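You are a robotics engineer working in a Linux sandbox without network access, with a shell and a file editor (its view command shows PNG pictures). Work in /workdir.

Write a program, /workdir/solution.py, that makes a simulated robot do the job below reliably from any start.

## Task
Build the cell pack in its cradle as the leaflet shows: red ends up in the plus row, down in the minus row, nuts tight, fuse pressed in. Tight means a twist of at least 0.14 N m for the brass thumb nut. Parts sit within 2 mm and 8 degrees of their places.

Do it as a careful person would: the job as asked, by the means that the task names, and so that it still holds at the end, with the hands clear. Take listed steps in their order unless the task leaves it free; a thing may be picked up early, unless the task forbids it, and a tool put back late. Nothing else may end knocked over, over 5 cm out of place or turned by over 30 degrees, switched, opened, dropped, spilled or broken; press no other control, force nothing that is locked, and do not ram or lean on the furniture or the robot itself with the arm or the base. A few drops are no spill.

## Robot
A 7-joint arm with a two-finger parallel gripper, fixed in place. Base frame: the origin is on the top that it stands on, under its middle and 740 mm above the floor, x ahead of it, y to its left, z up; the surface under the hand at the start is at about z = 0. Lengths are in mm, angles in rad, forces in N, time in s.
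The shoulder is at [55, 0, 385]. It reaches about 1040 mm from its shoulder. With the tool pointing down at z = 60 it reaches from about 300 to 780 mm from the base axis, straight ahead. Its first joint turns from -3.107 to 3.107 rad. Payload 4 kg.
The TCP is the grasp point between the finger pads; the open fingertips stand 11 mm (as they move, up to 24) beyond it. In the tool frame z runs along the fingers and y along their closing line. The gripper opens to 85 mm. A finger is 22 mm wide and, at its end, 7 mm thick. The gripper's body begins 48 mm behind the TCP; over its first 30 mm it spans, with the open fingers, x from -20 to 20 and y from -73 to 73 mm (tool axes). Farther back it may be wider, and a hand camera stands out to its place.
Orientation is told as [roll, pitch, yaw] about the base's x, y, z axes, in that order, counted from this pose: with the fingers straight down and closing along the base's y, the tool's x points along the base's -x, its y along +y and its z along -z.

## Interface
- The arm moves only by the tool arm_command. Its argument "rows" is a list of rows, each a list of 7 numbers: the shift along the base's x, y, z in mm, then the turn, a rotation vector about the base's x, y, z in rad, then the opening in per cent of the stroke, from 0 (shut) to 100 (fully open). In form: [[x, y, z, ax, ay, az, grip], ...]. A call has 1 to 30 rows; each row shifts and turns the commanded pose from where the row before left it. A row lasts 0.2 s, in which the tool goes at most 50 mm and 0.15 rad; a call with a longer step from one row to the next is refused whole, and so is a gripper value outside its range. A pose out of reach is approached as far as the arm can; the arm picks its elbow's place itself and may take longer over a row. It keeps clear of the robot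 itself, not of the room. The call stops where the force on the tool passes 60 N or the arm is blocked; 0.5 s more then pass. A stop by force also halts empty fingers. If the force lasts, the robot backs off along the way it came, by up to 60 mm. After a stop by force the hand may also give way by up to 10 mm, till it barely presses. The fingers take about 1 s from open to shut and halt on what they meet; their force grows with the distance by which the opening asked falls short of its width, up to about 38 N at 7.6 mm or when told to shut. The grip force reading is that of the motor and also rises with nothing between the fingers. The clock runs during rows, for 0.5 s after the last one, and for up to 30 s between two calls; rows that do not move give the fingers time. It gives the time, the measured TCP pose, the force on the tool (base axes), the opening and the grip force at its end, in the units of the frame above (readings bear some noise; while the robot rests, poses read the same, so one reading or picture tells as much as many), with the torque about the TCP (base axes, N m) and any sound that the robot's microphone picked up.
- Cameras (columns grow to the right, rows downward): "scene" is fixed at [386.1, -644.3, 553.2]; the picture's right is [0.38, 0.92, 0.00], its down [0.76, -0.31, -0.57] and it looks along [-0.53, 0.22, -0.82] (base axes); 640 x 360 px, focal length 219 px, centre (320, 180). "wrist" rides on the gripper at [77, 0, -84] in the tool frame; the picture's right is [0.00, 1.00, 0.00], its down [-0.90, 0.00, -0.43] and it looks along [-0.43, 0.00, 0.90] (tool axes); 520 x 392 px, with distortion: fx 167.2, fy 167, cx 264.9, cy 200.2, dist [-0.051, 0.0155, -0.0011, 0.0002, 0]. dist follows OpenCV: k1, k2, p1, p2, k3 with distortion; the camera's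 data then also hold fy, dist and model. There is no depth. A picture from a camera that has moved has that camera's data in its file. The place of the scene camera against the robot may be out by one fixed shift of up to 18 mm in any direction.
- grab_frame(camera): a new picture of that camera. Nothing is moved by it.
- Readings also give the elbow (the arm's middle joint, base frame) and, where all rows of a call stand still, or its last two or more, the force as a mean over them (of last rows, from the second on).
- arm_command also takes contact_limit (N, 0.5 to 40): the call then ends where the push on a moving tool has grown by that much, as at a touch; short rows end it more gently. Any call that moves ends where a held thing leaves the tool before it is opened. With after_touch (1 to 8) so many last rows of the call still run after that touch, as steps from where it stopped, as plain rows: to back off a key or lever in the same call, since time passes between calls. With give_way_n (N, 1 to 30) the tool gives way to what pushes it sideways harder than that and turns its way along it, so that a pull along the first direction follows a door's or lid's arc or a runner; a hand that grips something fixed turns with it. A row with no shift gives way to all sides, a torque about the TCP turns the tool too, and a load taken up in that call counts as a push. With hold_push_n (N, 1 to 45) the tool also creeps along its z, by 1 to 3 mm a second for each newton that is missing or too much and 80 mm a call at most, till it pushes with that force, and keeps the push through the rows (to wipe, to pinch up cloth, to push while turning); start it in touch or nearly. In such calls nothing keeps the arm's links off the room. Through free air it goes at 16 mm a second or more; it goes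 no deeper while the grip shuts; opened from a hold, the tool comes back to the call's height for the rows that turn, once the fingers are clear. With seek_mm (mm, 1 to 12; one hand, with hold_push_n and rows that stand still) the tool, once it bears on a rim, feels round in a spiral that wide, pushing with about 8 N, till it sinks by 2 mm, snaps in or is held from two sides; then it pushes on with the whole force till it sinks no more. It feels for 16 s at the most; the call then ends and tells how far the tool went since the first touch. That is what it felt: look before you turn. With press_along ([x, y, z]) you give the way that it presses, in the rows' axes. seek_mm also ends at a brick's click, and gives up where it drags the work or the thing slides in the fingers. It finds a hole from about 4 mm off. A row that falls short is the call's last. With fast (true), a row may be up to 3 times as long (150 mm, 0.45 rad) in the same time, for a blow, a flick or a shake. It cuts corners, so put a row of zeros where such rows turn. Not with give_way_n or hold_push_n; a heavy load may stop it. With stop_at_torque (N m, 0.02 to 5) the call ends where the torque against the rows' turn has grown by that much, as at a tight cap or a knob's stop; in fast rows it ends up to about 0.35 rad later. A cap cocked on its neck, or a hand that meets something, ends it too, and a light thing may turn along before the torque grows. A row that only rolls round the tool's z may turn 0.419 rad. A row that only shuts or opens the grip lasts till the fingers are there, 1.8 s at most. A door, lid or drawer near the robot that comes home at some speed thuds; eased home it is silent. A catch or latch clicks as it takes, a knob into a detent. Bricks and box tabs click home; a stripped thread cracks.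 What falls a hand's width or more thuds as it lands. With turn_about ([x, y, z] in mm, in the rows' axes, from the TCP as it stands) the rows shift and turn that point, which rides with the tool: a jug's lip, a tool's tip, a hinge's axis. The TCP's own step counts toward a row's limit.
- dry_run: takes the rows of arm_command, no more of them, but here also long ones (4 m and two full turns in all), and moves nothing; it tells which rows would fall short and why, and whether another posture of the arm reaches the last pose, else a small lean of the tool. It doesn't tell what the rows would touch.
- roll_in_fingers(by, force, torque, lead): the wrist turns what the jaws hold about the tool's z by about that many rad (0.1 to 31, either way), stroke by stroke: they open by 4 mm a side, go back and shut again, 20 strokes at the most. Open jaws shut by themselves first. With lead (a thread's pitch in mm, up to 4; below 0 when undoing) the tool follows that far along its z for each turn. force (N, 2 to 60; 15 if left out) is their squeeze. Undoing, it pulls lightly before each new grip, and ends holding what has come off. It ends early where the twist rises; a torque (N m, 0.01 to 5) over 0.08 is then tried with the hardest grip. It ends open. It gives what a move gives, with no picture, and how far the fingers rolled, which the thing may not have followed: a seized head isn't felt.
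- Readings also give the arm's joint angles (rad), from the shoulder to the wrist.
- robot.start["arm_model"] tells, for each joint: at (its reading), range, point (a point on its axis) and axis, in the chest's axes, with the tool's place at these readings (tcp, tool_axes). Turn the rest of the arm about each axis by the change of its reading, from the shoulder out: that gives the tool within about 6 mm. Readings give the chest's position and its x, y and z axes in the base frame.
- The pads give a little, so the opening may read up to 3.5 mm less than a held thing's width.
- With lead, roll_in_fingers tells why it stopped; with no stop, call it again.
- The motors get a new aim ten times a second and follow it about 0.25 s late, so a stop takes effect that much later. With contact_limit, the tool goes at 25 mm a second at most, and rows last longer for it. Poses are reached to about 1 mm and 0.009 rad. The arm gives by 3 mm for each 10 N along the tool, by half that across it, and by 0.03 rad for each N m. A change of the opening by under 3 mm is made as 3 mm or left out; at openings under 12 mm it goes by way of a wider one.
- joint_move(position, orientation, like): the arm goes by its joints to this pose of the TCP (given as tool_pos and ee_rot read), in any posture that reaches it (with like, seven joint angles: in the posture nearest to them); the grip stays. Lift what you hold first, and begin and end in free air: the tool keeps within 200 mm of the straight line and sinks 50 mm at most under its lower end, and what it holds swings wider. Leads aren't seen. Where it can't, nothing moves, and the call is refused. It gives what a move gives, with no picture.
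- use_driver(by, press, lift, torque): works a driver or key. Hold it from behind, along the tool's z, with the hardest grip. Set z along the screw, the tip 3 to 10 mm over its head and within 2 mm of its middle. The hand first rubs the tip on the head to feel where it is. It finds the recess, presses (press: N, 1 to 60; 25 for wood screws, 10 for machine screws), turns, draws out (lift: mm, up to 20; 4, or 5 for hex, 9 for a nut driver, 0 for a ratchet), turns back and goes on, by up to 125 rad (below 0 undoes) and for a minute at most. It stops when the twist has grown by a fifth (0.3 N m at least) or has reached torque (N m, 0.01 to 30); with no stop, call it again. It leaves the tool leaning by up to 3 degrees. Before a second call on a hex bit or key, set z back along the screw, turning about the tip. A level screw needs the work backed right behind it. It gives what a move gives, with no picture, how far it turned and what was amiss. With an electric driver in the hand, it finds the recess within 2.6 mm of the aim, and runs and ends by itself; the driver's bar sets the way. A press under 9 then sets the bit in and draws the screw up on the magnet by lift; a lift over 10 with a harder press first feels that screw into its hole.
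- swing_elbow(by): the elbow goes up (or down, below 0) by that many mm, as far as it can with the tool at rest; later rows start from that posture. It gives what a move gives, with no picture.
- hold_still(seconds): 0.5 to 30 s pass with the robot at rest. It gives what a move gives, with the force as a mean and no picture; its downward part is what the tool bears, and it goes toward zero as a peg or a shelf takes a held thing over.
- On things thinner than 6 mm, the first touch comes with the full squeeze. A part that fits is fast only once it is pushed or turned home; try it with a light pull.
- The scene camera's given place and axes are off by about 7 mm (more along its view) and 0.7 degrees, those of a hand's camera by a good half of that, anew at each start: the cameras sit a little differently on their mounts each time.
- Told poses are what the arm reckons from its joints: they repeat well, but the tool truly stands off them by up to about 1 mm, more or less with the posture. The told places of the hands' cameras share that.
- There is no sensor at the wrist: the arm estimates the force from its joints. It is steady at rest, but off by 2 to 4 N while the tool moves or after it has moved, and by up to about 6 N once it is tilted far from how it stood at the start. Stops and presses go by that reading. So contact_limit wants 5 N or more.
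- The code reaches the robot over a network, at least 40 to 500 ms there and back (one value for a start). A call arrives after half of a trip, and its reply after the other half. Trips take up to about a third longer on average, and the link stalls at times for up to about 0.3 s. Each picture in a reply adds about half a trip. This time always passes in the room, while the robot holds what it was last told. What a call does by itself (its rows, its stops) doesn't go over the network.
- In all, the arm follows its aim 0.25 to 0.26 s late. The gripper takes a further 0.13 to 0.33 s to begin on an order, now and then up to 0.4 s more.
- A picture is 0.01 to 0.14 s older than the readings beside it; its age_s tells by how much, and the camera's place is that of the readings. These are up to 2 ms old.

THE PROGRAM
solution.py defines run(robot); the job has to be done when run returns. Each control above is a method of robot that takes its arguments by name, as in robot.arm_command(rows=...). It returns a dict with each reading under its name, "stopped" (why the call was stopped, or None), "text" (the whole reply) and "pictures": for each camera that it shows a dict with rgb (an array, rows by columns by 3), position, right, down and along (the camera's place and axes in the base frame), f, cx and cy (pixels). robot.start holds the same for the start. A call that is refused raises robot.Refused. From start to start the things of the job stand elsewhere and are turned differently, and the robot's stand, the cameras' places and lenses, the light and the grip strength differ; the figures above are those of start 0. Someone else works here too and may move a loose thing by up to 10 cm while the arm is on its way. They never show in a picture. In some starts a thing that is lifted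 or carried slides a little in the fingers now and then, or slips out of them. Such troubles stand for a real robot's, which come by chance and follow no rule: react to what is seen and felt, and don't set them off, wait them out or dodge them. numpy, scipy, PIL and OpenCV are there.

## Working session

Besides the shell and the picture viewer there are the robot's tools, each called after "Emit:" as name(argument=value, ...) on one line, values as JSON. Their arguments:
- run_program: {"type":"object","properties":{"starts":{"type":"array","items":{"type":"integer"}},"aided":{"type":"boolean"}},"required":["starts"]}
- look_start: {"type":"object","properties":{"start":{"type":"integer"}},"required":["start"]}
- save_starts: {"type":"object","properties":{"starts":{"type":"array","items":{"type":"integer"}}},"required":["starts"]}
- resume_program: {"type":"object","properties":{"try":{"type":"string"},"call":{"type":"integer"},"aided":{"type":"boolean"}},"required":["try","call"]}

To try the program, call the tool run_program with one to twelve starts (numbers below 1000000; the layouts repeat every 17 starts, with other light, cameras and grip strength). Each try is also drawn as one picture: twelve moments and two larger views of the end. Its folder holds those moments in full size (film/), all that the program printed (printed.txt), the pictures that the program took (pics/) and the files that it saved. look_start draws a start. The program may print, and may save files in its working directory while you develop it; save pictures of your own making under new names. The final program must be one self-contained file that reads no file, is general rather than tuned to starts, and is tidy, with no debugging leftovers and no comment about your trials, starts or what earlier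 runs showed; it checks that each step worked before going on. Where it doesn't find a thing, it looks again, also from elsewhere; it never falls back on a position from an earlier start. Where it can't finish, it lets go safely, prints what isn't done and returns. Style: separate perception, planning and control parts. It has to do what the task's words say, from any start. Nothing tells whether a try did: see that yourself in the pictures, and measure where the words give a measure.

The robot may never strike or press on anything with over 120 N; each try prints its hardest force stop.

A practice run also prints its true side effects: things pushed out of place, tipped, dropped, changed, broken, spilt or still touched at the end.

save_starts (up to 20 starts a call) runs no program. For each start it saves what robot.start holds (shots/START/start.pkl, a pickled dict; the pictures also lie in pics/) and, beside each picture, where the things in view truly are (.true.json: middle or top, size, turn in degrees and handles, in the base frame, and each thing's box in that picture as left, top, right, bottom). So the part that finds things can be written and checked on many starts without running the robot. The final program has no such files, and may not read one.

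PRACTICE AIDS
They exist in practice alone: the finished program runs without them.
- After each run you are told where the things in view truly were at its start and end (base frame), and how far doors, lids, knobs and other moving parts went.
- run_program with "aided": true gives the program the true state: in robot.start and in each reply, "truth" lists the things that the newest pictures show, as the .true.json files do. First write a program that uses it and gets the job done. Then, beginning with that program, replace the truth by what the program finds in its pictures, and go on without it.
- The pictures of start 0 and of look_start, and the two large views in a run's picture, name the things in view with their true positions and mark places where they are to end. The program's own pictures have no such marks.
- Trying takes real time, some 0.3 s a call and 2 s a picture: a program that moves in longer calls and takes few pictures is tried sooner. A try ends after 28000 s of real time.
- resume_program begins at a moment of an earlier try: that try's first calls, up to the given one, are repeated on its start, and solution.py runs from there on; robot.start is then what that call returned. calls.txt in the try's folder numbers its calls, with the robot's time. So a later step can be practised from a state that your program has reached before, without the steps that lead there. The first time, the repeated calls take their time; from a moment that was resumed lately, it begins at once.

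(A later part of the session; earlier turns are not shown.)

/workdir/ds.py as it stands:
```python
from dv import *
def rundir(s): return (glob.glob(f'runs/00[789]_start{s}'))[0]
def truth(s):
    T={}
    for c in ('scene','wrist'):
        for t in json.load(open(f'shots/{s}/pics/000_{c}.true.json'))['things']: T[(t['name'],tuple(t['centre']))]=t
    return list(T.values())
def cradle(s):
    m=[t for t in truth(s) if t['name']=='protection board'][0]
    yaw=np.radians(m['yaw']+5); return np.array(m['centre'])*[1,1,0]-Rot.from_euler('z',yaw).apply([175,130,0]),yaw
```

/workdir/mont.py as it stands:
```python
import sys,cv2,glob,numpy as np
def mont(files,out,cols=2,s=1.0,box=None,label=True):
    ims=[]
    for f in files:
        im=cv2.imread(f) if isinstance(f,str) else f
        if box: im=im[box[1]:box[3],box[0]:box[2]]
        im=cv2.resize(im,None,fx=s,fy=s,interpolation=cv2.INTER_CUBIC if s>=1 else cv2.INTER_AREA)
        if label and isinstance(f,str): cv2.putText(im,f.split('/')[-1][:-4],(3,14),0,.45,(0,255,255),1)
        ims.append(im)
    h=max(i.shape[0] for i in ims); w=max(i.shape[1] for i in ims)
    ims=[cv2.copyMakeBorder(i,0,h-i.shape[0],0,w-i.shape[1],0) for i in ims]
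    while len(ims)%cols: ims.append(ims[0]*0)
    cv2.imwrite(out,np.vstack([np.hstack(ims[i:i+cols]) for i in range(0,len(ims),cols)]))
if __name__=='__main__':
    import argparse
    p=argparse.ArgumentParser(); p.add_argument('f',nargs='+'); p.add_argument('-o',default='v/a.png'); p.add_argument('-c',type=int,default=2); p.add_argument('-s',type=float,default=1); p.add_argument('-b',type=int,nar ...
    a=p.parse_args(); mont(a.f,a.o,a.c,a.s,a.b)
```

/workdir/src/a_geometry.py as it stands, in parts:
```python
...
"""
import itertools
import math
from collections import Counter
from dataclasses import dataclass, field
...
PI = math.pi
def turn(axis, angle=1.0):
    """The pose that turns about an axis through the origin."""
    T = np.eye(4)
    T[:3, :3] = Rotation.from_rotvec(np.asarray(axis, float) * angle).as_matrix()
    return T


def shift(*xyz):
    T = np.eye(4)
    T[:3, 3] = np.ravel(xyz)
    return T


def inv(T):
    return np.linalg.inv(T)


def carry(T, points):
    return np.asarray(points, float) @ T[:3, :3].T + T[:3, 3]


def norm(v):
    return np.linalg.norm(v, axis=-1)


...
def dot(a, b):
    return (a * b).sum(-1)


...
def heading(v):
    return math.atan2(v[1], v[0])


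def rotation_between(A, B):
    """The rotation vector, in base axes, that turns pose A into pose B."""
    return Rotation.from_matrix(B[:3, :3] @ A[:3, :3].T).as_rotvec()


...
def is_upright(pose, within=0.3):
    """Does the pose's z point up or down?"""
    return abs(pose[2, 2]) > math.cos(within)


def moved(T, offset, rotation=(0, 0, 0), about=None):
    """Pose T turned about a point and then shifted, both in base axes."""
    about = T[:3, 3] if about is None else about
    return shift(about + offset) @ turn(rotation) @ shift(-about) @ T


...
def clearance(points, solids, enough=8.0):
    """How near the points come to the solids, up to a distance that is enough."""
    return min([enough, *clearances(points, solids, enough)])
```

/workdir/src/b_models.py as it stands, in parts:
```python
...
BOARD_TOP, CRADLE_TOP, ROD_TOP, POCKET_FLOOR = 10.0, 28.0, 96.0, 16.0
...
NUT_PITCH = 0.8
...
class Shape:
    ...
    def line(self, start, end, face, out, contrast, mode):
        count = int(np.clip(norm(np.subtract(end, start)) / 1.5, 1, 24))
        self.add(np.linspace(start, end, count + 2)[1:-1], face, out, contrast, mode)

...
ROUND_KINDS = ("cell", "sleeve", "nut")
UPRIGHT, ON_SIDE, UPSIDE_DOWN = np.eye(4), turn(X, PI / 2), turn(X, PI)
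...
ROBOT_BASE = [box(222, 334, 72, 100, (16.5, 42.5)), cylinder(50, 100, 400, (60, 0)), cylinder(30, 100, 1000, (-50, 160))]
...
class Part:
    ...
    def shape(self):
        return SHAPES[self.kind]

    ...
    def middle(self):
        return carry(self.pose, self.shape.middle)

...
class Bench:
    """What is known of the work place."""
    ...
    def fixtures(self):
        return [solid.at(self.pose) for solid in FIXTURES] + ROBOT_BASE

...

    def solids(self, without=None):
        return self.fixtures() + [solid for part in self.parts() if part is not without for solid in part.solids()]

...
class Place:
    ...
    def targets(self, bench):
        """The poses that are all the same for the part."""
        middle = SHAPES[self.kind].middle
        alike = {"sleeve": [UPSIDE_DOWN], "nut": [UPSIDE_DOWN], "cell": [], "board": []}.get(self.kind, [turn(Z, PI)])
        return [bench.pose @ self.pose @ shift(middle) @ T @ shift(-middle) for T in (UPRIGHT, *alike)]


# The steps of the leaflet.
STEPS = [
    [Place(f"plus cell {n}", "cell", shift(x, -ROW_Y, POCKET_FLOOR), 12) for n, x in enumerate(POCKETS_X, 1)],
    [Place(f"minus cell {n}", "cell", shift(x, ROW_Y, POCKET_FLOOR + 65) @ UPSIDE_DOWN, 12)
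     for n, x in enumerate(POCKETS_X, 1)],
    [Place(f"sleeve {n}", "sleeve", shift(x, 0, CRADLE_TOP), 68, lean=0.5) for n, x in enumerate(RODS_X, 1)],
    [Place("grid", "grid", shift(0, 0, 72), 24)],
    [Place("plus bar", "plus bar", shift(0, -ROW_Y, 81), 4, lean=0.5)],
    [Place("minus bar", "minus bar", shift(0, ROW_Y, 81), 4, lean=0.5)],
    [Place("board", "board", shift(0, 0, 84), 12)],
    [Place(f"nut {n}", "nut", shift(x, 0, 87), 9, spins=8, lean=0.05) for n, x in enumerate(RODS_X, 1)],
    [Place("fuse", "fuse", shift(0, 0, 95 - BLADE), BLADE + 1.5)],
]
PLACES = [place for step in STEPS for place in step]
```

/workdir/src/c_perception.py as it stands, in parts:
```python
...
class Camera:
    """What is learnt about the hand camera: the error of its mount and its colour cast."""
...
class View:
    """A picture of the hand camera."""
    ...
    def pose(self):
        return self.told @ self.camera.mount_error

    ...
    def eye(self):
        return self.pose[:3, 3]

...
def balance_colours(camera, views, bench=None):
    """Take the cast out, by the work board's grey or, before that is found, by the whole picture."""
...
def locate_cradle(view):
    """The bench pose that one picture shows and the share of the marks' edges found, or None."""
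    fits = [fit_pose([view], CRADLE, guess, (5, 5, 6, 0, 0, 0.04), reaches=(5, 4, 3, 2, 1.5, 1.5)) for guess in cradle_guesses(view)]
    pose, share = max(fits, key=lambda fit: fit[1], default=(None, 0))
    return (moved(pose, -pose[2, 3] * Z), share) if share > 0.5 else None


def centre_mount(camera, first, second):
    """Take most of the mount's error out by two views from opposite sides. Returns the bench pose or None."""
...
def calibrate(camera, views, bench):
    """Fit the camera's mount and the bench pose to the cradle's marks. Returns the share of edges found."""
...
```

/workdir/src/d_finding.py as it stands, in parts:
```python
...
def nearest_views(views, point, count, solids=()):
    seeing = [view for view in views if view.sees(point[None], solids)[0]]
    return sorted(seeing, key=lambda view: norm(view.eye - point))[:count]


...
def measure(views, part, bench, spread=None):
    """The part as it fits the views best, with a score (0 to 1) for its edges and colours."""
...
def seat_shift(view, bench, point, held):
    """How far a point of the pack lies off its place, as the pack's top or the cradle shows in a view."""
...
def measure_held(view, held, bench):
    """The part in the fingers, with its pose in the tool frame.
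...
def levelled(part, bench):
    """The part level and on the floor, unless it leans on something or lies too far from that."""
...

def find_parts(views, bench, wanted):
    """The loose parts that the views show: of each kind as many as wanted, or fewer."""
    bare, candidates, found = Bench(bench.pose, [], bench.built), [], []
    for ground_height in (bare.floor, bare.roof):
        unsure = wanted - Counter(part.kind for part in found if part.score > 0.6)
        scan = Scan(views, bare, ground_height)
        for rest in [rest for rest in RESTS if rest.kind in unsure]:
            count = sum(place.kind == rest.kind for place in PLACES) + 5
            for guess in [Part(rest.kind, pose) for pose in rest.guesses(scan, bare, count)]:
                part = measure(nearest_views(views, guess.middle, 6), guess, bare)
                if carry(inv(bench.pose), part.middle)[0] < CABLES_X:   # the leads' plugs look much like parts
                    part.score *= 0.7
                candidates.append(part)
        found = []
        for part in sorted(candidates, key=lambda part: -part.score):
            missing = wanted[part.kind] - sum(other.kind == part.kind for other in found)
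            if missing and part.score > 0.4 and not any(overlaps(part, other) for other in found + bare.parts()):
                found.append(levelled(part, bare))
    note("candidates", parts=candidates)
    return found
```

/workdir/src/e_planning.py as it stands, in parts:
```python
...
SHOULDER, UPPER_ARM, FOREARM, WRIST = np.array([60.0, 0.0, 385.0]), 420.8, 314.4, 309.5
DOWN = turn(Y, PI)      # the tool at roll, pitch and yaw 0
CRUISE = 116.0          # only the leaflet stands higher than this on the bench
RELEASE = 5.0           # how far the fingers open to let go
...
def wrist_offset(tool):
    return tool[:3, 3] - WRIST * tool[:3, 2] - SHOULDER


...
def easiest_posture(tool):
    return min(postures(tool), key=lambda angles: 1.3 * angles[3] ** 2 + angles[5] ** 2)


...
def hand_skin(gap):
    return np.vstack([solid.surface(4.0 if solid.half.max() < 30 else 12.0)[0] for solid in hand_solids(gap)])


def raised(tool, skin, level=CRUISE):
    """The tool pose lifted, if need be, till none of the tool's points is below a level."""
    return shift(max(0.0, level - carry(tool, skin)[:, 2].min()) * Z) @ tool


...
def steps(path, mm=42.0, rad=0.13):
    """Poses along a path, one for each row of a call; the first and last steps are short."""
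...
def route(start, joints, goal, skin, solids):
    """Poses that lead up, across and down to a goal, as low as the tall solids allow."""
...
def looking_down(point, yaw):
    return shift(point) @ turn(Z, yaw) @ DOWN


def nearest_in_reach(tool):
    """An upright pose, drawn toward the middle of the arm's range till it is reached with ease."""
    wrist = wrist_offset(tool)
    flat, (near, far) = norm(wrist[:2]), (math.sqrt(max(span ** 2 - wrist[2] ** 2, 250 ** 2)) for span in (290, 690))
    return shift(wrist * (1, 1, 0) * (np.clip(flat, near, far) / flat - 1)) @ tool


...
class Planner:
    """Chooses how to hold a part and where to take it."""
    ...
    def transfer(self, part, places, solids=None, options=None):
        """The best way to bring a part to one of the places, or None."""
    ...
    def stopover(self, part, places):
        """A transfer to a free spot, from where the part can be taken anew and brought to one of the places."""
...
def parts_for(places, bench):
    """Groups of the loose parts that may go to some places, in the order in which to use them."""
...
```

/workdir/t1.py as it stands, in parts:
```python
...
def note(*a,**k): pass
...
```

```bash
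cd /workdir && cut -c1-260 runs/013_start5/log.txt; cut -c1-260 runs/014_start5/log.txt; tail -5 runs/016_start5/replies.txt | cut -c1-900; cat t1.py ov.py t3.py
```

```text
inspect score 0.84 [0.2 -0.3 -0.4][-14 -13 24]

PLAN fuse [633.8 176.5 12.6] cost 6.59 tilt 0.70 0.87 twist 0.83 0.10 #262
hover score 0.74 [0.4 0.3 -0.0][-0 0 15]
shut [-0.5 -0.4 -0.4][-1 -3 -0]  F[0.1 0.8 0.2] Tz -0.05 gap 19.2 t 734.7 #266 {'mean force': [-0.04, 0.84, 0.34]}
hand share 0.76 [-0.2 -0.6 -0.2][0 0 -0] #269
lined [0.3 -0.2 9.4][-4 -0 0]  F[2.6 0.6 0.8] Tz 0.38 gap 19.2 t 746.8 #271 
touch [0.4 0.2 7.4][-3 -2 -0] stopped in row 7: the force on the tool changed by as much as was asked; the commanded pos F[3.3 1.1 0.9] Tz 0.41 gap 19.2 t 749.3 #273 
seek [0.9 0.3 5.6][7 2 13]  F[2.7 0.1 6.7] Tz 0.35 gap 19.2 t 766.9 #275 {'mean force': [3.23, -1.19, 7.35], 'the tool went since the first touch': [0.5, 0.3, -1.4]}
press15 [0.8 0.2 4.1][10 1 3]  F[2.8 -1.8 14.7] Tz 0.36 gap 19.2 t 769.5 #277 {'mean force': [2.76, -1.67, 13.6]}
  SOUND snap #279
press30 [0.1 0.6 -0.1][26 -2 7]  F[-0.8 -6.6 31.0] Tz 0.3 gap 18.8 t 772.2 #279 {'mean force': [-0.41, -5.75, 26.92], 'heard': 'snap'}
after score 0.88 [0.9 0.4 -0.1][0 1 -4]
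inspect score 0.84 [0.3 -0.3 -0.2][-29 -12 46]

PLAN fuse [633.9 176.4 12.6] cost 6.60 tilt 0.70 0.87 twist 0.83 0.10 #262
hover score 0.75 [0.1 0.3 -0.0][-0 0 4]
shut [-0.2 0.2 -0.3][2 2 -1]  F[2.0 0.8 0.1] Tz -0.13 gap 18.8 t 735.9 #266 {'mean force': [1.6, 0.82, 0.04]}
hand share 0.80 [-0.0 -0.4 0.0][2 0 -1] #269

0 0 touch [-0.3 -0.0 6.9][2 1 0] stopped in row 9: the force on the tool changed by as much as was asked; the commanded pos F[2.1 0.4 2.4] Tz 0.34 gap 18.8 t 752.8 #274 
press7 [-0.3 -0.1 6.5][6 1 1]  F[2.2 0.1 7.0] Tz 0.38 gap 18.8 t 754.7 #275 {'mean force': [2.12, -0.13, 6.49]}
press14 [0.2 -0.0 4.5][13 -1 3]  F[1.8 -2.0 11.2] Tz 0.4 gap 18.8 t 756.6 #276 {'mean force': [1.69, -1.63, 11.77]}

0 -0.8 touch [-0.0 -0.7 6.4][2 -7 -4] stopped in row 9: the force on the tool changed by as much as was asked; the commanded pos F[2.1 -0.1 0.8] Tz 0.15 gap 18.8 t 763.7 #281 
press7 [0.1 -0.7 6.0][2 -6 -4]  F[1.9 -0.2 6.8] Tz 0.16 gap 18.8 t 765.6 #282 {'mean force': [1.89, -0.09, 6.0]}
press14 [0.2 -0.9 3.7][9 -7 -2]  F[2.7 -3.1 14.8] Tz 0.3 gap 18.8 t 767.5 #283 {'mean force': [2.52, -2.54, 12.43]}

0 0.8 touch [-0.1 0.4 6.8][6 -3 6] stopped in row 9: the force on the tool changed by as much as was asked; the commanded pos F[2.7 0.8 2.1] Tz 0.32 gap 18.8 t 774.9 #288 
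press7 [-0.2 0.4 6.2][9 -3 5]  F[3.1 -0.5 6.6] Tz 0.37 gap 18.8 t 776.8 #289 {'mean force': [2.97, -0.52, 6.24]}
press14 [0.1 0.2 5.7][16 -5 6]  F[2.5 -2.2 13.7] Tz 0.33 gap 18.8 t 778.7 #290 {'mean force': [2.61, -2.05, 12.68]}

0 -1.6 touch [-0.3 -1.3 8.0][-0 1 -4] stopped in row 6: the force on the tool changed by as much as was asked; the commanded pos F[0.3 0.5 1.0] Tz 0.01 gap 18.8 t 785.3 #295 
press7 [-0.4 -0.6 6.3][9 0 0]  F[1.9 0.0 6.4] Tz 0.26 gap 18.8 t 787.2 #296 {'mean force': [1.78, 0.21, 5.44]}
press14 [-0.1 -0.8 5.3][16 -3 -2]  F[3.0 -1.4 14.1] Tz 0.28 gap 18.8 t 789.1 #297 {'mean force': [2.61, -1.18, 12.76]}

0 1.6 touch [-0.1 0.6 6.7][4 3 -1] stopped in row 9: the force on the tool changed by as much as was asked; the commanded pos F[0.8 1.2 2.6] Tz 0.05 gap 18.8 t 796.1 #302 
press7 [-0.1 0.8 6.4][2 1 -3]  F[1.9 0.5 5.7] Tz 0.19 gap 18.8 t 798.0 #303 {'mean force': [0.47, 0.41, 6.25]}
press14 [0.1 0.8 4.2][9 -2 -1]  F[1.2 -1.9 14.0] Tz 0.22 gap 18.8 t 800.0 #304 {'mean force': [1.47, -1.38, 11.61]}

0 -2.4 touch [-0.1 -1.9 8.0][-0 1 -1] stopped in row 7: the force on the tool changed by as much as was asked; the commanded pos F[0.8 0.0 1.0] Tz 0.05 gap 18.8 t 806.7 #309 
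press7 [-0.2 -1.9 7.8][7 0 -2]  F[0.6 -1.2 8.0] Tz 0.06 gap 18.8 t 808.6 #310 {'mean force': [0.66, -1.02, 6.55]}
press14 [-0.2 -1.9 7.6][14 -0 -0]  F[0.5 -2.9 15.2] Tz 0.07 gap 18.8 t 810.6 #311 {'mean force': [0.61, -2.59, 13.29]}

0 2.4 touch [-0.1 2.2 7.2][-1 1 2] stopped in row 9: the force on the tool changed by as much as was asked; the commanded pos F[1.3 0.4 2.7] Tz 0.16 gap 18.8 t 817.5 #316 
press7 [0.1 2.1 6.5][3 1 2]  F[0.7 0.5 7.6] Tz 0.13 gap 18.8 t 819.4 #317 {'mean force': [0.78, 0.08, 6.84]}
press14 [0.1 2.0 4.5][7 -0 3]  F[-0.2 -0.7 13.0] Tz 0.06 gap 18.8 t 821.3 #318 {'mean force': [0.49, -0.47, 11.81]}

-0.8 0 touch [-0.4 0.1 7.9][4 -6 -6] stopped in row 7: the force on the tool changed by as much as was asked; the commanded pos F[2.1 1.1 1.0] Tz 0.25 gap 18.8 t 827.8 #323 
press7 [-0.6 0.4 7.9][-1 -4 -5]  F[1.5 -0.8 5.6] Tz 0.18 gap 18.8 t 829.7 #324 {'mean force': [1.42, -0.94, 6.14]}
press14 [-0.4 0.5 6.2][6 -6 -4]  F[1.4 -0.9 8.9] Tz 0.13 gap 18.8 t 831.6 #325 {'mean force': [1.32, -1.95, 11.06]}

0.8 0 touch [0.4 0.1 6.8][4 -4 3] stopped in row 9: the force on the tool changed by as much as was asked; the commanded pos F[2.0 1.3 1.2] Tz 0.16 gap 18.8 t 838.5 #330 
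press7 [0.4 0.1 6.3][8 -5 4]  F[2.0 0.0 6.2] Tz 0.17 gap 18.8 t 840.4 #331 {'mean force': [1.91, -0.15, 6.31]}
press14 [0.4 -0.3 4.4][14 -7 4]  F[0.4 -1.2 14.1] Tz 0.03 gap 18.8 t 842.3 #332 {'mean force': [0.78, -1.26, 12.59]}

-1.6 0 touch [-1.1 0.1 7.4][8 -1 -6] stopped in row 6: the force on the tool changed by as much as was asked; the commanded pos F[1.7 -0.2 2.8] Tz 0.24 gap 18.8 t 848.8 #337 
press7 [-1.0 0.2 7.2][4 1 -5]  F[2.1 -1.6 7.0] Tz 0.25 gap 18.8 t 850.7 #338 {'mean force': [1.9, -1.35, 6.48]}
press14 [-0.2 -0.0 5.9][11 -4 -7]  F[2.0 -3.3 15.3] Tz 0.15 gap 18.8 t 852.6 #339 {'mean force': [1.68, -2.64, 12.6]}

1.6 0 touch [1.3 0.1 6.9][4 -3 -0] stopped in row 9: the force on the tool changed by as much as was asked; the commanded pos F[0.8 -0.2 1.5] Tz 0.14 gap 18.8 t 859.5 #344 
press7 [1.3 0.1 6.4][9 -5 0]  F[1.2 -1.3 6.8] Tz 0.18 gap 18.8 t 861.4 #345 {'mean force': [1.0, -1.26, 5.94]}
press14 [0.9 -0.1 4.2][16 -6 3]  F[0.1 -4.1 13.9] Tz 0.29 gap 18.8 t 863.3 #346 {'mean force': [0.73, -3.4, 12.06]}

-2.4 0 touch [-1.9 0.4 8.0][-0 1 -5] stopped in row 9: the force on the tool changed by as much as was asked; the commanded pos F[0.9 0.5 2.0] Tz 0.06 gap 18.8 t 870.6 #351 
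press7 [-2.0 0.5 7.9][5 1 -5]  F[1.0 -0.5 6.5] Tz 0.07 gap 18.8 t 872.5 #352 {'mean force': [0.97, -0.53, 6.28]}
press14 [-2.0 0.4 7.7][11 1 -3]  F[0.6 -2.4 13.7] Tz 0.07 gap 18.8 t 874.4 #353 {'mean force': [0.74, -2.17, 13.26]}

2.4 0 touch [2.7 0.1 7.6][7 -5 4] stopped in row 7: the force on the tool changed by as much as was asked; the commanded pos F[3.2 0.2 0.6] Tz 0.39 gap 18.8 t 881.0 #358 
press7 [2.4 -0.0 7.0][8 6 7]  F[-0.4 -2.4 7.2] Tz 0.22 gap 18.8 t 882.9 #359 {'mean force': [0.31, -2.05, 6.1]}
press14 [2.2 -0.1 6.6][14 4 8]  F[-0.7 -4.0 13.9] Tz 0.24 gap 18.8 t 884.8 #360 {'mean force': [-0.42, -3.96, 13.15]}

0 0 touch [-0.6 0.2 6.6][4 -5 -6] stopped in row 9: the force on the tool changed by as much as was asked; the commanded pos F[2.7 0.6 1.6] Tz 0.25 gap 18.8 t 891.7 #365 
press7 [-0.6 0.1 6.3][7 -7 -5]  F[2.0 0.0 6.1] Tz 0.19 gap 18.8 t 893.6 #366 {'mean force': [2.0, -0.28, 6.21]}
press14 [-0.3 -0.1 4.4][13 -9 -5]  F[2.4 -1.3 13.4] Tz 0.34 gap 18.8 t 895.5 #367 {'mean force': [2.27, -1.21, 12.11]}
after score 0.07 [-0.0 -1.4 -0.1][1 0 -1]
16 roll_in_fingers {'by': -1, 'force': 15, 'torque': 0.15, 'lead': np.float64(-0.8)} {'stopped': 'the twist at the wrist rose to the torque asked for', 'clock': 804.1, 'tool_pos': [439.0, 253.6, 114.0], 'ee_rot': [0.0, -0.032, 2.365], 'contact_force': [2.6, -0.1, -0.3], 'mean force': [2.62, -0.2, -0.33], 'wrist_torque': [0.09, 0.43, 0.04], 'finger_gap': 28.8, 'grip_force': 0.0, 'joint angles': [0.716, 0.768, 0.223, 1.822, -0.332, 0.599, -1.051], 'elbow': [285.0, 188.0, 687.1], 'fingers rolled': -0.017, 'strokes': 2}
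18 roll_in_fingers {'by': -1, 'force': 15, 'torque': 0.2, 'lead': np.float64(-0.8)} {'stopped': 'the twist at the wrist rose to the torque asked for', 'clock': 816.6, 'tool_pos': [439.0, 253.6, 114.0], 'ee_rot': [0.0, -0.032, 2.419], 'contact_force': [-0.1, -0.1, 0.4], 'mean force': [0.0, -0.23, 0.58], 'wrist_torque': [0.03, -0.01, -0.11], 'finger_gap': 28.8, 'grip_force': 0.2, 'joint angles': [0.707, 0.766, 0.211, 1.82, -0.316, 0.599, -1.011], 'elbow': [286.0, 186.1, 686.8], 'fingers rolled': -0.035, 'strokes': 2}
20 roll_in_fingers {'by': -1, 'force': 15, 'torque': 0.25, 'lead': np.float64(-0.8)} {'stopped': 'the twist at the wrist rose to the torque asked for', 'clock': 829.2, 'tool_pos': [438.8, 253.8, 114.0], 'ee_rot': [0.0, -0.032, 2.501], 'contact_force': [-0.3, 0.9, -0.9], 'mean force': [-0.36, 0.84, -0.9], 'wrist_torque': [-0.07, -0.12, -0.21], 'finger_gap': 28.8, 'grip_force': 0.1, 'joint angles': [0.695, 0.766, 0.19, 1.819, -0.29, 0.597, -0.953], 'elbow': [288.1, 183.2, 687.0], 'fingers rolled': -0.035, 'strokes': 2}
22 roll_in_fingers {'by': -1, 'force': 15, 'torque': 0.3, 'lead': np.float64(-0.8)} {'stopped': None, 'clock': 837.5, 'tool_pos': [438.9, 253.7, 114.1], 'ee_rot': [-0.023, -0.016, -2.78], 'contact_force': [1.0, 0.6, -0.9], 'mean force': [0.64, 0.86, -0.88], 'wrist_torque': [-0.05, 0.21, -0.09], 'finger_gap': 28.8, 'grip_force': 0.1, 'joint angles': [0.524, 0.766, -0.068, 1.81, 0.037, 0.576, -0.243], 'elbow': [315.2, 141.0, 688.1], 'fingers rolled': -0.995, 'strokes': 1}
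24 arm_command {'rows': 3} {'stopped': None, 'clock': 839.2, 'tool_pos': [438.8, 253.9, 140.9], 'ee_rot': [-0.024, -0.016, -2.78], 'contact_force': [0.0, 0.5, -3.5], 'wrist_torque': [-0.05, 0.01, -0.04], 'finger_gap': 40.8, 'grip_force': 0.1, 'joint angles': [0.522, 0.712, -0.072, 1.801, 0.035, 0.641, -0.243], 'elbow': [301.2, 132.0, 704.0], "joints allow a turn about the tool's z of": [3.84, -4.189]}
import sys,time,importlib
from ds import *
for _f in sorted(glob.glob('src/[a-x]_*.py')): exec(compile(open(_f).read(),_f,'exec'))
def note(*a,**k): pass
NOM=CAMERA_IN_TOOL@turn(Z,PI/2)
def mkview(f,cam,gap=85):
    d=load(f); A=np.array([d['right'],d['down'],d['along']]).T; T=np.eye(4); T[:3,:3]=Rotation.from_matrix(A).as_matrix(); T[:3,3]=d['position']
    return View(d,cam,T@inv(NOM),gap)
def setup(s,verbose=True):
    cam=Camera(); vs=[mkview(f,cam) for f in pics(rundir(s))[:15]]
    c,yaw=cradle(s); out=[]
    for v in vs[:3] if verbose else vs[2:3]:
        balance_colours(cam,[v]); r=locate_cradle(v)
        out.append(None if r is None else (np.round(r[0][:2,3]-c[:2]).tolist(),round(float(np.degrees(wrap(math.atan2(r[0][1,0],r[0][0,0])-yaw)))),round(float(r[1]),2)))
    b=Bench(r[0]); balance_colours(cam,vs[2:],b)
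    b.pose=centre_mount(cam,vs[3],vs[13])
    sh=calibrate(cam,vs[2:],b)
    if verbose: print(s,out,'cal %.2f'%sh,np.round(b.pose[:2,3]-c[:2],2),'%.4f'%wrap(math.atan2(b.pose[1,0],b.pose[0,0])-yaw),np.round(cam.mount_error[:3,3],1),np.round(rotation_between(np.eye(4),cam.mount_error),4))
    return cam,vs,b
if __name__=='__main__':
    for s in range(17):
        t=time.time(); setup(s)
    print(time.time()-t)
def quick(s):
    import pickle
    cam=Camera(); cam.mount_error,cam.gains,P=pickle.load(open(f'v/cal{s}.pkl','rb'))
    return cam,[mkview(f,cam) for f in pics(rundir(s))[:15]],Bench(P)
from t1 import *
from mont import mont
NAMES={'cell':'pack cell','sleeve':'spacer sleeve','grid':'cell grid','plus bar':'bus bar','minus bar':'bus bar','board':'protection board','nut':'brass thumb nut','fuse':'blade fuse'}
def overlay(v,shape,pose,solids=(),size=None,out=240,draw=True):
    m=carry(pose,shape.middle); u=v.project(m); r=size or np.abs(v.project(carry(pose,shape.skin))-u).max()+8
    k=out/(2*r); M=np.array([[k,0,out/2-k*u[0]],[0,k,out/2-k*u[1]]])
    im=cv2.warpAffine(np.clip(v.image(),0,255).astype(np.uint8)[:,:,::-1].copy(),M,(out,out),flags=cv2.INTER_CUBIC)
    e=visible_edges(v,shape,pose,solids)
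    if len(e[0]) and draw:
        mt=match_edges(v,e,pose,1.5)
        for p,h in zip(v.project(mt.points),mt.hits()):
            cv2.circle(im,tuple(np.round((k*(p-u)+out/2)*4).astype(int)),4,(0,255,0) if h else (255,0,255),-1,cv2.LINE_AA,2)
    return im
from ov import *
import pickle
from multiprocessing import Pool
W={'cell':8,'sleeve':2,'grid':1,'plus bar':1,'minus bar':1,'board':1,'nut':2,'fuse':1}
def one(s):
    cam,vs,b=quick(s); T=truth(s); t=time.time()
    parts,found=find_parts(vs[2:],b,W); out=[]
    for k in W:
        o=[]
        for p in parts:
            if p.kind==k:
                d=min([norm(p.middle-t['centre']) for t in T if t['name']==NAMES[k]],default=99)
                o.append('%d%s'%(p.score*100,'' if d<2 else '(%.0f)'%d if d<10 else '?'))
        rest=[p.score for p in found if p.kind==k and not any(norm(p.middle-q.middle)<4 and abs(p.pose[2,2]-q.pose[2,2])<.1 for q in parts if q.kind==k)]
        out.append(k[:2]+':'+','.join(o)+'|%d'%(100*max(rest,default=0))+('!!' if len(o)<W[k] else ''))
    pickle.dump([(p.kind,p.pose,p.score) for p in parts],open(f'v/parts{s}.pkl','wb'))
    return '%d %s %.0fs'%(s,' '.join(out),time.time()-t)
if __name__=='__main__':
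    cv2.setNumThreads(1)
    with Pool(2) as P:
        for r in P.imap(one,list(map(int,sys.argv[1:])) or range(17)): print(r)
```

```bash
cd /workdir && cat > src/f_control.py <<'EOF'
# =============================================================================
# Control
# =============================================================================

class Trouble(Exception):
    """A step didn't work out as planned."""


class Arm:
    """The robot's controls, in terms of poses.

    The arm stops up to a millimetre off its commanded pose, now one way and now
    another. So moves start from `aim`, a running mean of where it stands.
    """
    STROKE = 85.0

    def __init__(self, robot):
        self.robot, self.camera = robot, Camera()
        self.opening = self.STROKE
        self.obstacles = ROBOT_BASE
        self.held = None        # the part in the fingers, with its pose in the tool frame
        self.held_gap = 0.0
        self.take(robot.start)

    def take(self, reply, commanded=None):
        self.reply, self.stopped = reply, reply["stopped"]
        self.pose = shift(reply["tool_pos"]) @ turn(Rotation.from_euler("xyz", reply["ee_rot"]).as_rotvec()) @ DOWN
        self.gap, self.joints = reply["finger_gap"], reply["joint angles"]
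        if commanded is None or self.stopped or norm((commanded - self.pose)[:3, 3]) > 4:
            self.aim, self.readings = self.pose, 1
        else:
            self.readings = min(self.readings + 1, 4)
            self.aim = line(commanded, self.pose)(1 / self.readings)

    def call(self, control, commanded=None, **arguments):
        try:
            self.take(control(**arguments), commanded)
        except self.robot.Refused as refusal:
            raise Trouble(f"a move was refused ({refusal})") from refusal
        if self.held and (self.gap < self.held_gap - 3.5 or "left" in (self.stopped or "").split(";")[0]):
            kind, self.held = self.held.kind, None
            raise Trouble(f"the {kind} slipped out of the fingers")

    @property
    def height(self):
        return self.pose[2, 3]

    @property
    def skin(self):
        """Points on the hand and on what it holds, in the tool frame."""
        skins = [hand_skin(round(gap)) for gap in (self.gap, max(self.gap, self.opening))]
        return np.vstack(skins + ([self.held.skin] if self.held else []))

    def look(self):
        picture = self.robot.grab_frame(camera="wrist")["pictures"]["wrist"]
        return View(picture, self.camera, self.pose, self.gap)

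    def follow(self, poses, still=0, **options):
        """Go through poses and then stand still for some rows. False if the arm was stopped."""
        poses = poses + [poses[-1] if poses else self.aim] * still
        grip = 100 * self.opening / self.STROKE
        yields = "hold_push_n" in options
        for first in range(0, len(poses), 30):
            batch = poses[first:first + 30]
            rows = [np.r_[(b - a)[:3, 3], rotation_between(a, b), grip].round(5).tolist()
                    for a, b in itertools.pairwise([self.aim, *batch])]
            self.call(self.robot.arm_command, None if yields else batch[-1], rows=rows, **options)
            if self.stopped:
                return False
        return True

    def go(self, goal, mm=15.0, **options):
        return self.follow(steps(line(self.aim, goal), mm), **options)

    def lower(self, height, mm, force):
        """Go straight down to a height of the TCP. False if the tool met something first."""
        return self.go(shift((height - self.aim[2, 3]) * Z) @ self.aim, mm, contact_limit=force)

    def press(self, force, rows, **options):
        self.follow([], still=rows, hold_push_n=force, press_along=[0, 0, -1], **options)

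    def rise(self):
        self.go(raised(self.aim, self.skin), 20.0)

    def travel(self, goal):
        """Go up, across and down to a pose."""
        if not self.follow(route(self.aim, self.joints, goal, self.skin, self.obstacles), still=1):
            raise Trouble(f"the arm was stopped on its way ({self.stopped})")
        if norm((goal - self.pose)[:3, 3]) > 5:
            raise Trouble("a pose is out of reach")

    def set_opening(self, opening):
        self.opening = min(opening, self.STROKE)
        self.follow([], still=2)

    def grasp(self, part, width):
        """Shut the fingers on a part; they bring it to their middle."""
        self.set_opening(0)
        if not width - 4 < self.gap < width + 2:
            raise Trouble(f"the fingers didn't get the {part.kind}")
        hold = inv(self.pose) @ part.pose
        self.held = Part(part.kind, shift(-carry(hold, part.shape.middle)[1] * Y) @ hold)
        self.held_gap = self.gap

    def release(self):
        self.held = None
        self.set_opening(self.gap + RELEASE + 1)
        self.rise()


class Scout:
    """Takes the hand camera about to find things and to check them."""
    # Viewpoints over the bench: x, y, z and the heading in which the camera looks.
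    FIRST_ROUND = ([(x, 30, 190, -PI / 2) for x in (-230, -70, 90, 250)]
                   + [(x, 20, 190, PI / 2) for x in (250, 90, -70, -230)])
    SECOND_ROUND = ([(x, 110, 190, 0.0) for x in (-300, -110, 80, 270)]
                    + [(x, -140, 190, PI) for x in (360, 170, -20, -210)])

    def __init__(self, arm):
        self.arm, self.bench = arm, None

    def view_from(self, tool):
        self.arm.opening = Arm.STROKE
        self.arm.travel(viewpoint(tool, self.arm.skin, self.arm.obstacles))
        return self.arm.look()

    def views_from(self, points):
        return [self.view_from(self.bench.pose @ looking_down(point[:3], point[3])) for point in points]

    def views_round(self, point):
        """Pictures of a point from three sides, as near as is safe."""
        twists = sorted((-1.7, 0.0, 1.7), reverse=self.arm.joints[6] > 0)
        return [self.view_from(looking_down(point * (1, 1, 0), heading(point - SHOULDER) + PI + twist)) for twist in twists]

    def find_bench(self):
        """Find the cradle, fit the camera to its marks and list the parts."""
        ahead = 0.6 * heading(wrist_offset(self.arm.pose))
        for azimuth in (ahead, 0.7, -1.1, 0.0, 1.5, -1.9):
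            view = self.view_from(turn(Z, azimuth) @ looking_down((440, 0, 330), PI))
            balance_colours(self.arm.camera, [view])
            found = locate_cradle(view)
            found = found and locate_cradle(self.view_from(found[0] @ looking_down((0, 0, 200), -PI / 2)))
            views = found and self.calibration_views(found[0])
            if views:
                self.list_parts(views)
                return self.bench
        raise Trouble("the cradle is nowhere to be seen")

    def calibration_views(self, pose):
        """Views of a bench that lies about at a pose; None unless the camera could be fitted to them."""
        camera, self.bench = self.arm.camera, Bench(pose)
        self.arm.obstacles = self.bench.fixtures()
        views = self.views_from([(55, 0, 135, -PI / 2), (-55, 0, 135, -PI / 2), *self.FIRST_ROUND,
                                 (-55, 0, 135, PI / 2), (55, 0, 135, PI / 2)])
        balance_colours(camera, views, self.bench)
        centred = centre_mount(camera, views[0], views[-2])
        self.bench.pose = pose if centred is None else centred
        if calibrate(camera, views, self.bench) > 0.6:
            return views
        camera.mount_error = np.eye(4)
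        return None

    def list_parts(self, views, expected=(), thorough=False):
        """Note where the loose parts lie, with more views if some are missing or doubtful."""
        bench = self.bench
        wanted = Counter(place.kind for place in bench.open_places(PLACES))
        bench.loose = [] if thorough else find_parts(views, bench, wanted, expected)
        if sum(part.score > 0.55 for part in bench.loose) < wanted.total():
            bench.loose = find_parts(views + self.views_from(self.SECOND_ROUND), bench, wanted, expected)

    def survey(self, places, thorough):
        """List the parts anew; some may be in the given places."""
        expected = [Part(place.kind, shift(height * Z) @ place.targets(self.bench)[0])
                    for place in places for height in (0, min(place.entry / 2, 6))]
        self.list_parts(self.views_from(self.FIRST_ROUND), expected, thorough)

    def inspect(self, part):
        """Measure a part closely, unless it is a round one that stands upright."""
        if part.kind in ROUND_KINDS and is_upright(part.pose, 0.02):
            return
        views = self.views_round(part.middle)
        seen = measure(views, part, self.bench)
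        note("inspect", part=part, seen=seen, views=views)
        if seen.score < 0.4:
            raise Trouble(f"the {part.kind} isn't where it was")
        part.pose = levelled(seen, self.bench).pose

    def shows_in_place(self, part, place):
        """Does a part that was just let go sit in its place? If one picture leaves doubt, three more decide."""
        def shown_by(views, spread):
            seen = measure(views, part, self.bench, spread)
            note("after", part=part, seen=seen, views=views)
            return seen.score > 0.45 and place.holds(seen, self.bench)
        return (shown_by([self.arm.look()], (1, 1, 0.5, 0.01, 0.01, 0.02))
                or shown_by(self.views_round(part.middle), (2, 2, 2, 0.03, 0.03, 0.03)))


class Fitter:
    """What the hand does with a part."""
    NUT_TORQUE = 0.3        # N m; the least that counts as tight is 0.14

    def __init__(self, arm, bench):
        self.arm, self.bench = arm, bench
        self.origin = None      # the pose from which the held part was taken

    def carry_out(self, transfer):
        """Take a part, bring it to its place and let go of it."""
        place, threaded = transfer.place, transfer.place.threads(transfer.part, self.bench)
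        self.pick(transfer.part, transfer.grip)
        if place.name is None:
            self.set_down(transfer.target)
            return
        way = {"nut": self.start_nut, "fuse": self.press_fuse}.get(place.kind, self.insert)
        if not threaded and not any(way(self.line_up(transfer.target, place.entry), place.entry) for _ in range(3)):
            raise Trouble(f"the {place.name} doesn't go in")
        if place.kind == "nut":
            self.tighten(place)
        self.arm.release()

    def pick(self, part, grip):
        arm = self.arm
        arm.opening = grip.opening
        arm.travel(grip.hover)
        view = arm.look()
        seen = measure([view], part, self.bench, (3, 3, 0.1, 0.002, 0.002, 0.05))
        note("hover", part=part, seen=seen, views=[view])
        if seen.score < 0.35 or norm(seen.middle - part.middle) > 4:
            raise Trouble(f"the {part.kind} isn't where it was")
        if part.kind in ROUND_KINDS and is_upright(part.pose):
            seen.pose = shift(seen.middle - part.middle) @ part.pose
        before, tool = (seen.pose @ inv(part.pose) @ pose for pose in (grip.before, grip.tool))
        arm.follow(steps(line(arm.aim, before), 10.0) + steps(line(before, tool), 4.0), contact_limit=9)
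        if norm((tool - arm.pose)[:3, 3]) > (2 if arm.stopped else 4):
            raise Trouble(f"the fingers didn't get down to the {part.kind}")
        arm.grasp(seen, grip.width)
        note("shut", arm=arm, goal=tool)
        self.bench.loose.remove(part)
        self.origin = seen.pose

    def line_up(self, target, entry):
        """Bring the held part just over what it goes into. Returns the height of the TCP at its seat."""
        arm = self.arm
        arm.travel(raised(target @ inv(arm.held.pose), arm.skin, ROD_TOP + 8))
        view = arm.look()
        before = arm.held  # dev
        arm.held = measure_held(view, arm.held, self.bench)
        offset = seat_shift(view, self.bench, target[:3, 3], Part(arm.held.kind, view.tool @ arm.held.pose))
        tool = shift(offset) @ target @ inv(arm.held.pose)
        note("hand", view=view, before=before, held=arm.held, offset=offset, tool=tool)
        arm.go(shift((entry + 8) * Z) @ tool)
        arm.go(shift((entry + 3) * Z) @ tool, 3.0, contact_limit=12)
        return tool[2, 3]

    def insert(self, seat, entry):
        """Lower the held part, feeling round where it bears on a rim. True if it came to its seat."""
        arm = self.arm
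        if arm.lower(seat + max(entry - 12, -3), 1.5, 12) and arm.height > seat + 1.5:
            arm.lower(seat - 3, 3.0, 12)
        note("touch", arm=arm)
        seated = arm.height < seat + 1.5
        for feeling in ({"give_way_n": 3}, {"seek_mm": 2.5}, {"give_way_n": 3}):
            if not seated:
                arm.press(12, 5, **feeling)
                note(f"press {feeling}", arm=arm)
                if arm.height > seat + 1.5:
                    arm.lower(seat - 3, 3.0, 8)
                    note("down", arm=arm)
                seated = arm.height < seat + min(entry / 2, 4)
        return seated

    def start_nut(self, seat, entry):
        """Set the held nut on its rod. True if the rod went into its bore."""
        arm = self.arm
        arm.lower(seat, 1.0, 6)
        note("touch", arm=arm)
        if arm.height > seat + entry - 2.5:
            arm.press(8, 3, seek_mm=2.5)
            note("seek", arm=arm)
        return arm.height < seat + entry - 2.5

    def tighten(self, place):
        """Turn the held nut down its rod till it is tight."""
        arm = self.arm
        axis = carry(arm.pose, arm.held.middle)
        seat = place.targets(self.bench)[0][2, 3] + arm.height - (axis[2] - arm.held.shape.middle[2])
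        arm.held = None
        for _ in range(8):
            arm.call(arm.robot.roll_in_fingers, by=8, force=15, torque=self.NUT_TORQUE, lead=NUT_PITCH)
            arm.opening = arm.gap
            note("roll", arm=arm)
            if twist_reached(arm.stopped, self.NUT_TORQUE) > 0.2:
                return
            if arm.stopped:
                break
            arm.go(looking_down((*axis[:2], max(arm.height, seat - 0.5)), heading(-arm.pose[:3, 0])))
        raise Trouble(f"the {place.name} didn't come tight ({arm.stopped})")

    def press_fuse(self, seat, entry):
        """Find the slot with a light push, then press the held fuse home. True if it snapped in."""
        arm = self.arm
        arm.lower(seat, 1.0, 7)
        note("touch", arm=arm)
        arm.press(6, 6)
        note("press6", arm=arm)
        rim = arm.height
        arm.press(15, 8)
        note("press15", arm=arm)
        if arm.height > rim - 0.7:
            arm.press(15, 3, seek_mm=2.5)
            note("seek", arm=arm)
        for force in (28, 40):
            if arm.height < rim - 0.7 and "snap" not in arm.reply.get("heard", ""):
                arm.press(force, 10)
                note(f"press{force}", arm=arm)
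        return "snap" in arm.reply.get("heard", "")

    def set_down(self, target):
        """Lower the held part to a pose, or till it meets something, and let go."""
        seat = self.line_up(target, 6)
        for _ in range(2):
            if self.arm.height > seat + 1:
                self.arm.lower(seat - 3, 1.5, 7)
                note("set down", arm=self.arm)
        self.arm.release()

    def let_go(self):
        """Free the hand safely: a held part goes back to where it was, or else straight down."""
        try:
            if self.arm.held:
                self.set_down(self.origin)
        except Trouble:
            if self.arm.held:
                self.arm.lower(0, 4.0, 8)
        finally:
            self.arm.release()


def twist_reached(reason, asked):
    """The twist in N m that the reason for the end of a roll tells of."""
    told = re.search(r"at about ([\d.]+) N m", reason or "")
    return float(told[1]) if told else asked * ("torque asked for" in (reason or ""))


EOF
cat > src/g_job.py <<'EOF'
# =============================================================================
# The job
# =============================================================================

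class Job:
    TROUBLES_PER_STEP = 8

    def __init__(self, arm, scout, bench):
        self.scout, self.bench = scout, bench
        self.planner, self.fitter = Planner(bench), Fitter(arm, bench)

    def do_step(self, step):
        """Fill the places of one step of the leaflet."""
        troubles = 0
        for _ in range(3 * len(step) + 2 * self.TROUBLES_PER_STEP):
            if not self.bench.open_places(step):
                return
            note("checkpoint", job=self, name=self.bench.open_places(step)[0].name)
            try:
                self.move(self.choose(self.bench.open_places(step)), step)
            except Trouble as trouble:
                note("trouble", trouble=trouble, arm=self.scout.arm)
                troubles += 1
                if troubles > self.TROUBLES_PER_STEP:
                    raise
                print(f"Looking again: {trouble}.")
                self.fitter.let_go()
                self.take_stock(step, thorough=troubles % 3 == 0)
        raise Trouble(f"no way was found to bring the {step[0].kind} to its place")

    def choose(self, places):
        """The next transfer: straight to a place if that can be done, else to a stopover."""
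        groups = parts_for(places, self.bench)
        for place, part in itertools.product(places, self.bench.loose):
            if place.threads(part, self.bench):
                places, groups = [place], [[part]]
        for parts in groups:
            for part in parts:
                self.scout.inspect(part)
            for plan in (self.planner.transfer, self.planner.stopover):
                transfers = [transfer for part in parts if (transfer := plan(part, places))]
                if transfers:
                    return min(transfers, key=lambda transfer: transfer.cost)
        raise Trouble(f"no {places[0].kind} is seen where the fingers can get at it")

    def move(self, transfer, step):
        """Carry a transfer out and check what came of it."""
        bench, place, part = self.bench, transfer.place, Part(transfer.part.kind, transfer.target)
        note("plan", transfer=transfer)
        try:
            self.fitter.carry_out(transfer)
        except Trouble:
            self.planner.failed.append(transfer.grip.tool)
            raise
        if place.name is None:
            bench.loose.append(levelled(part, bench))
        elif self.scout.shows_in_place(part, place):
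            bench.built[place.name] = part
        else:
            self.take_stock(step, thorough=False)
            strays = sum(other.kind == part.kind for other in bench.loose)
            if place.name not in bench.built and strays < sum(other.kind == part.kind for other in bench.open_places(PLACES)):
                print(f"The {place.name} was felt to go in and lies nowhere else, but it doesn't show clearly.")
                bench.built[place.name] = part

    def take_stock(self, step, thorough):
        """See where the parts are now; one that sits in its place counts as built in, but for a nut."""
        bench = self.bench
        self.scout.survey(bench.open_places(step), thorough)
        for place in bench.open_places(step):
            for part in bench.loose:
                if place.holds(part, bench) and part.kind != "nut":
                    bench.loose.remove(part)
                    bench.built[place.name] = part
                    break


def run(robot):
    arm = Arm(robot)
    scout, job = Scout(arm), None
    try:
        job = Job(arm, scout, scout.find_bench())
        for step in STEPS:
            job.do_step(step)
        print("The cell pack is built.")
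    except Trouble as trouble:
        missing = job.bench.open_places(PLACES) if job else PLACES
        print(f"Stopped: {trouble}. Not done: {', '.join(place.name for place in missing)}.")
    with contextlib.suppress(Trouble):
        if arm.held:
            job.fitter.let_go()
        arm.set_opening(arm.gap + RELEASE)
        arm.go(raised(arm.aim, arm.skin, 200), 25.0)
EOF
python - <<'EOF'
import re
def sub(f,a,b):
    s=open(f).read(); assert s.count(a)==1,(f,a,s.count(a)); open(f,'w').write(s.replace(a,b))
sub('src/a_geometry.py','import itertools\nimport math\n','import contextlib\nimport itertools\nimport math\nimport re\n')
sub('src/b_models.py','''    def solids(self, without=None):
        return self.fixtures()''','''    def open_places(self, places):
        return [place for place in places if place.name not in self.built]

    def solids(self, without=None):
        return self.fixtures()''')
sub('src/b_models.py','''for T in (UPRIGHT, *alike)]
''','''for T in (UPRIGHT, *alike)]

    def holds(self, part, bench, above=2.0):
        """Does a part sit here, or no more than so far above its seat?"""
        axes = [2] if self.kind in ROUND_KINDS else [0, 2]
        for target in self.targets(bench) if part.kind == self.kind else []:
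            off = part.middle - carry(target, part.shape.middle)
            if norm(off[:2]) < 2.5 and -3 < off[2] < above and dot(part.pose.T, target.T)[axes].min() > math.cos(0.14):
                return True
        return False

    def threads(self, part, bench):
        """Is the part a nut on this place's rod?"""
        return self.kind == "nut" and self.name is not None and self.holds(part, bench, self.entry - 2)
''')
sub('src/d_finding.py','''def find_parts(views, bench, wanted):
    """The loose parts that the views show: of each kind as many as wanted, or fewer."""
    bare, candidates, found = Bench(bench.pose, [], bench.built), [], []
''','''def find_parts(views, bench, wanted, expected=()):
    """The loose parts that the views show: of each kind as many as wanted, or fewer."""
    bare, found = Bench(bench.pose, [], bench.built), []
    candidates = [measure(nearest_views(views, guess.middle, 6), guess, bare) for guess in expected]
''')
sub('src/e_planning.py','''def nearest_in_reach(tool):
    """An upright pose, drawn toward the middle of the arm's range till it is reached with ease."""
    wrist = wrist_offset(tool)
    flat, (near, far) = norm(wrist[:2]), (math.sqrt(max(span ** 2 - wrist[2] ** 2, 250 ** 2)) for span in (290, 690))
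    return shift(wrist * (1, 1, 0) * (np.clip(flat, near, far) / flat - 1)) @ tool
''','''def viewpoint(tool, skin, solids):
    """The upright pose nearest to a given one that is reached with ease and keeps clear of the solids."""
    for level in (CRUISE, 200, 260, 320):
        tool = raised(tool, skin, level)
        wrist = wrist_offset(tool)
        flat, (near, far) = norm(wrist[:2]), (math.sqrt(max(span ** 2 - wrist[2] ** 2, 250 ** 2)) for span in (290, 690))
        tool = shift(wrist * (1, 1, 0) * (np.clip(flat, near, far) / flat - 1)) @ tool
        twist = easiest_posture(tool)[5]
        tool = moved(tool, 0 * Z, (np.clip(twist, -2.8, 2.8) - twist) * Z)
        if clearance(carry(tool, skin), solids, 12) >= 12:
            break
    return tool
''')
EOF
rm src/f_control.old src/g_job.old
grep -n "left\|leaves" runs/*/replies.txt | head -3 | cut -c1-300; grep -oh "'stopped': '[^']*'" runs/01*/replies.txt | sed 's/[0-9]\+/N/g' | sort | uniq -c
```

```text
      1 'stopped': 'it turns too hard, or the strokes slip, at about N.N N m'
      1 'stopped': 'the grip shut on nothing'
     14 'stopped': 'the twist at the wrist rose to the torque asked for'
```

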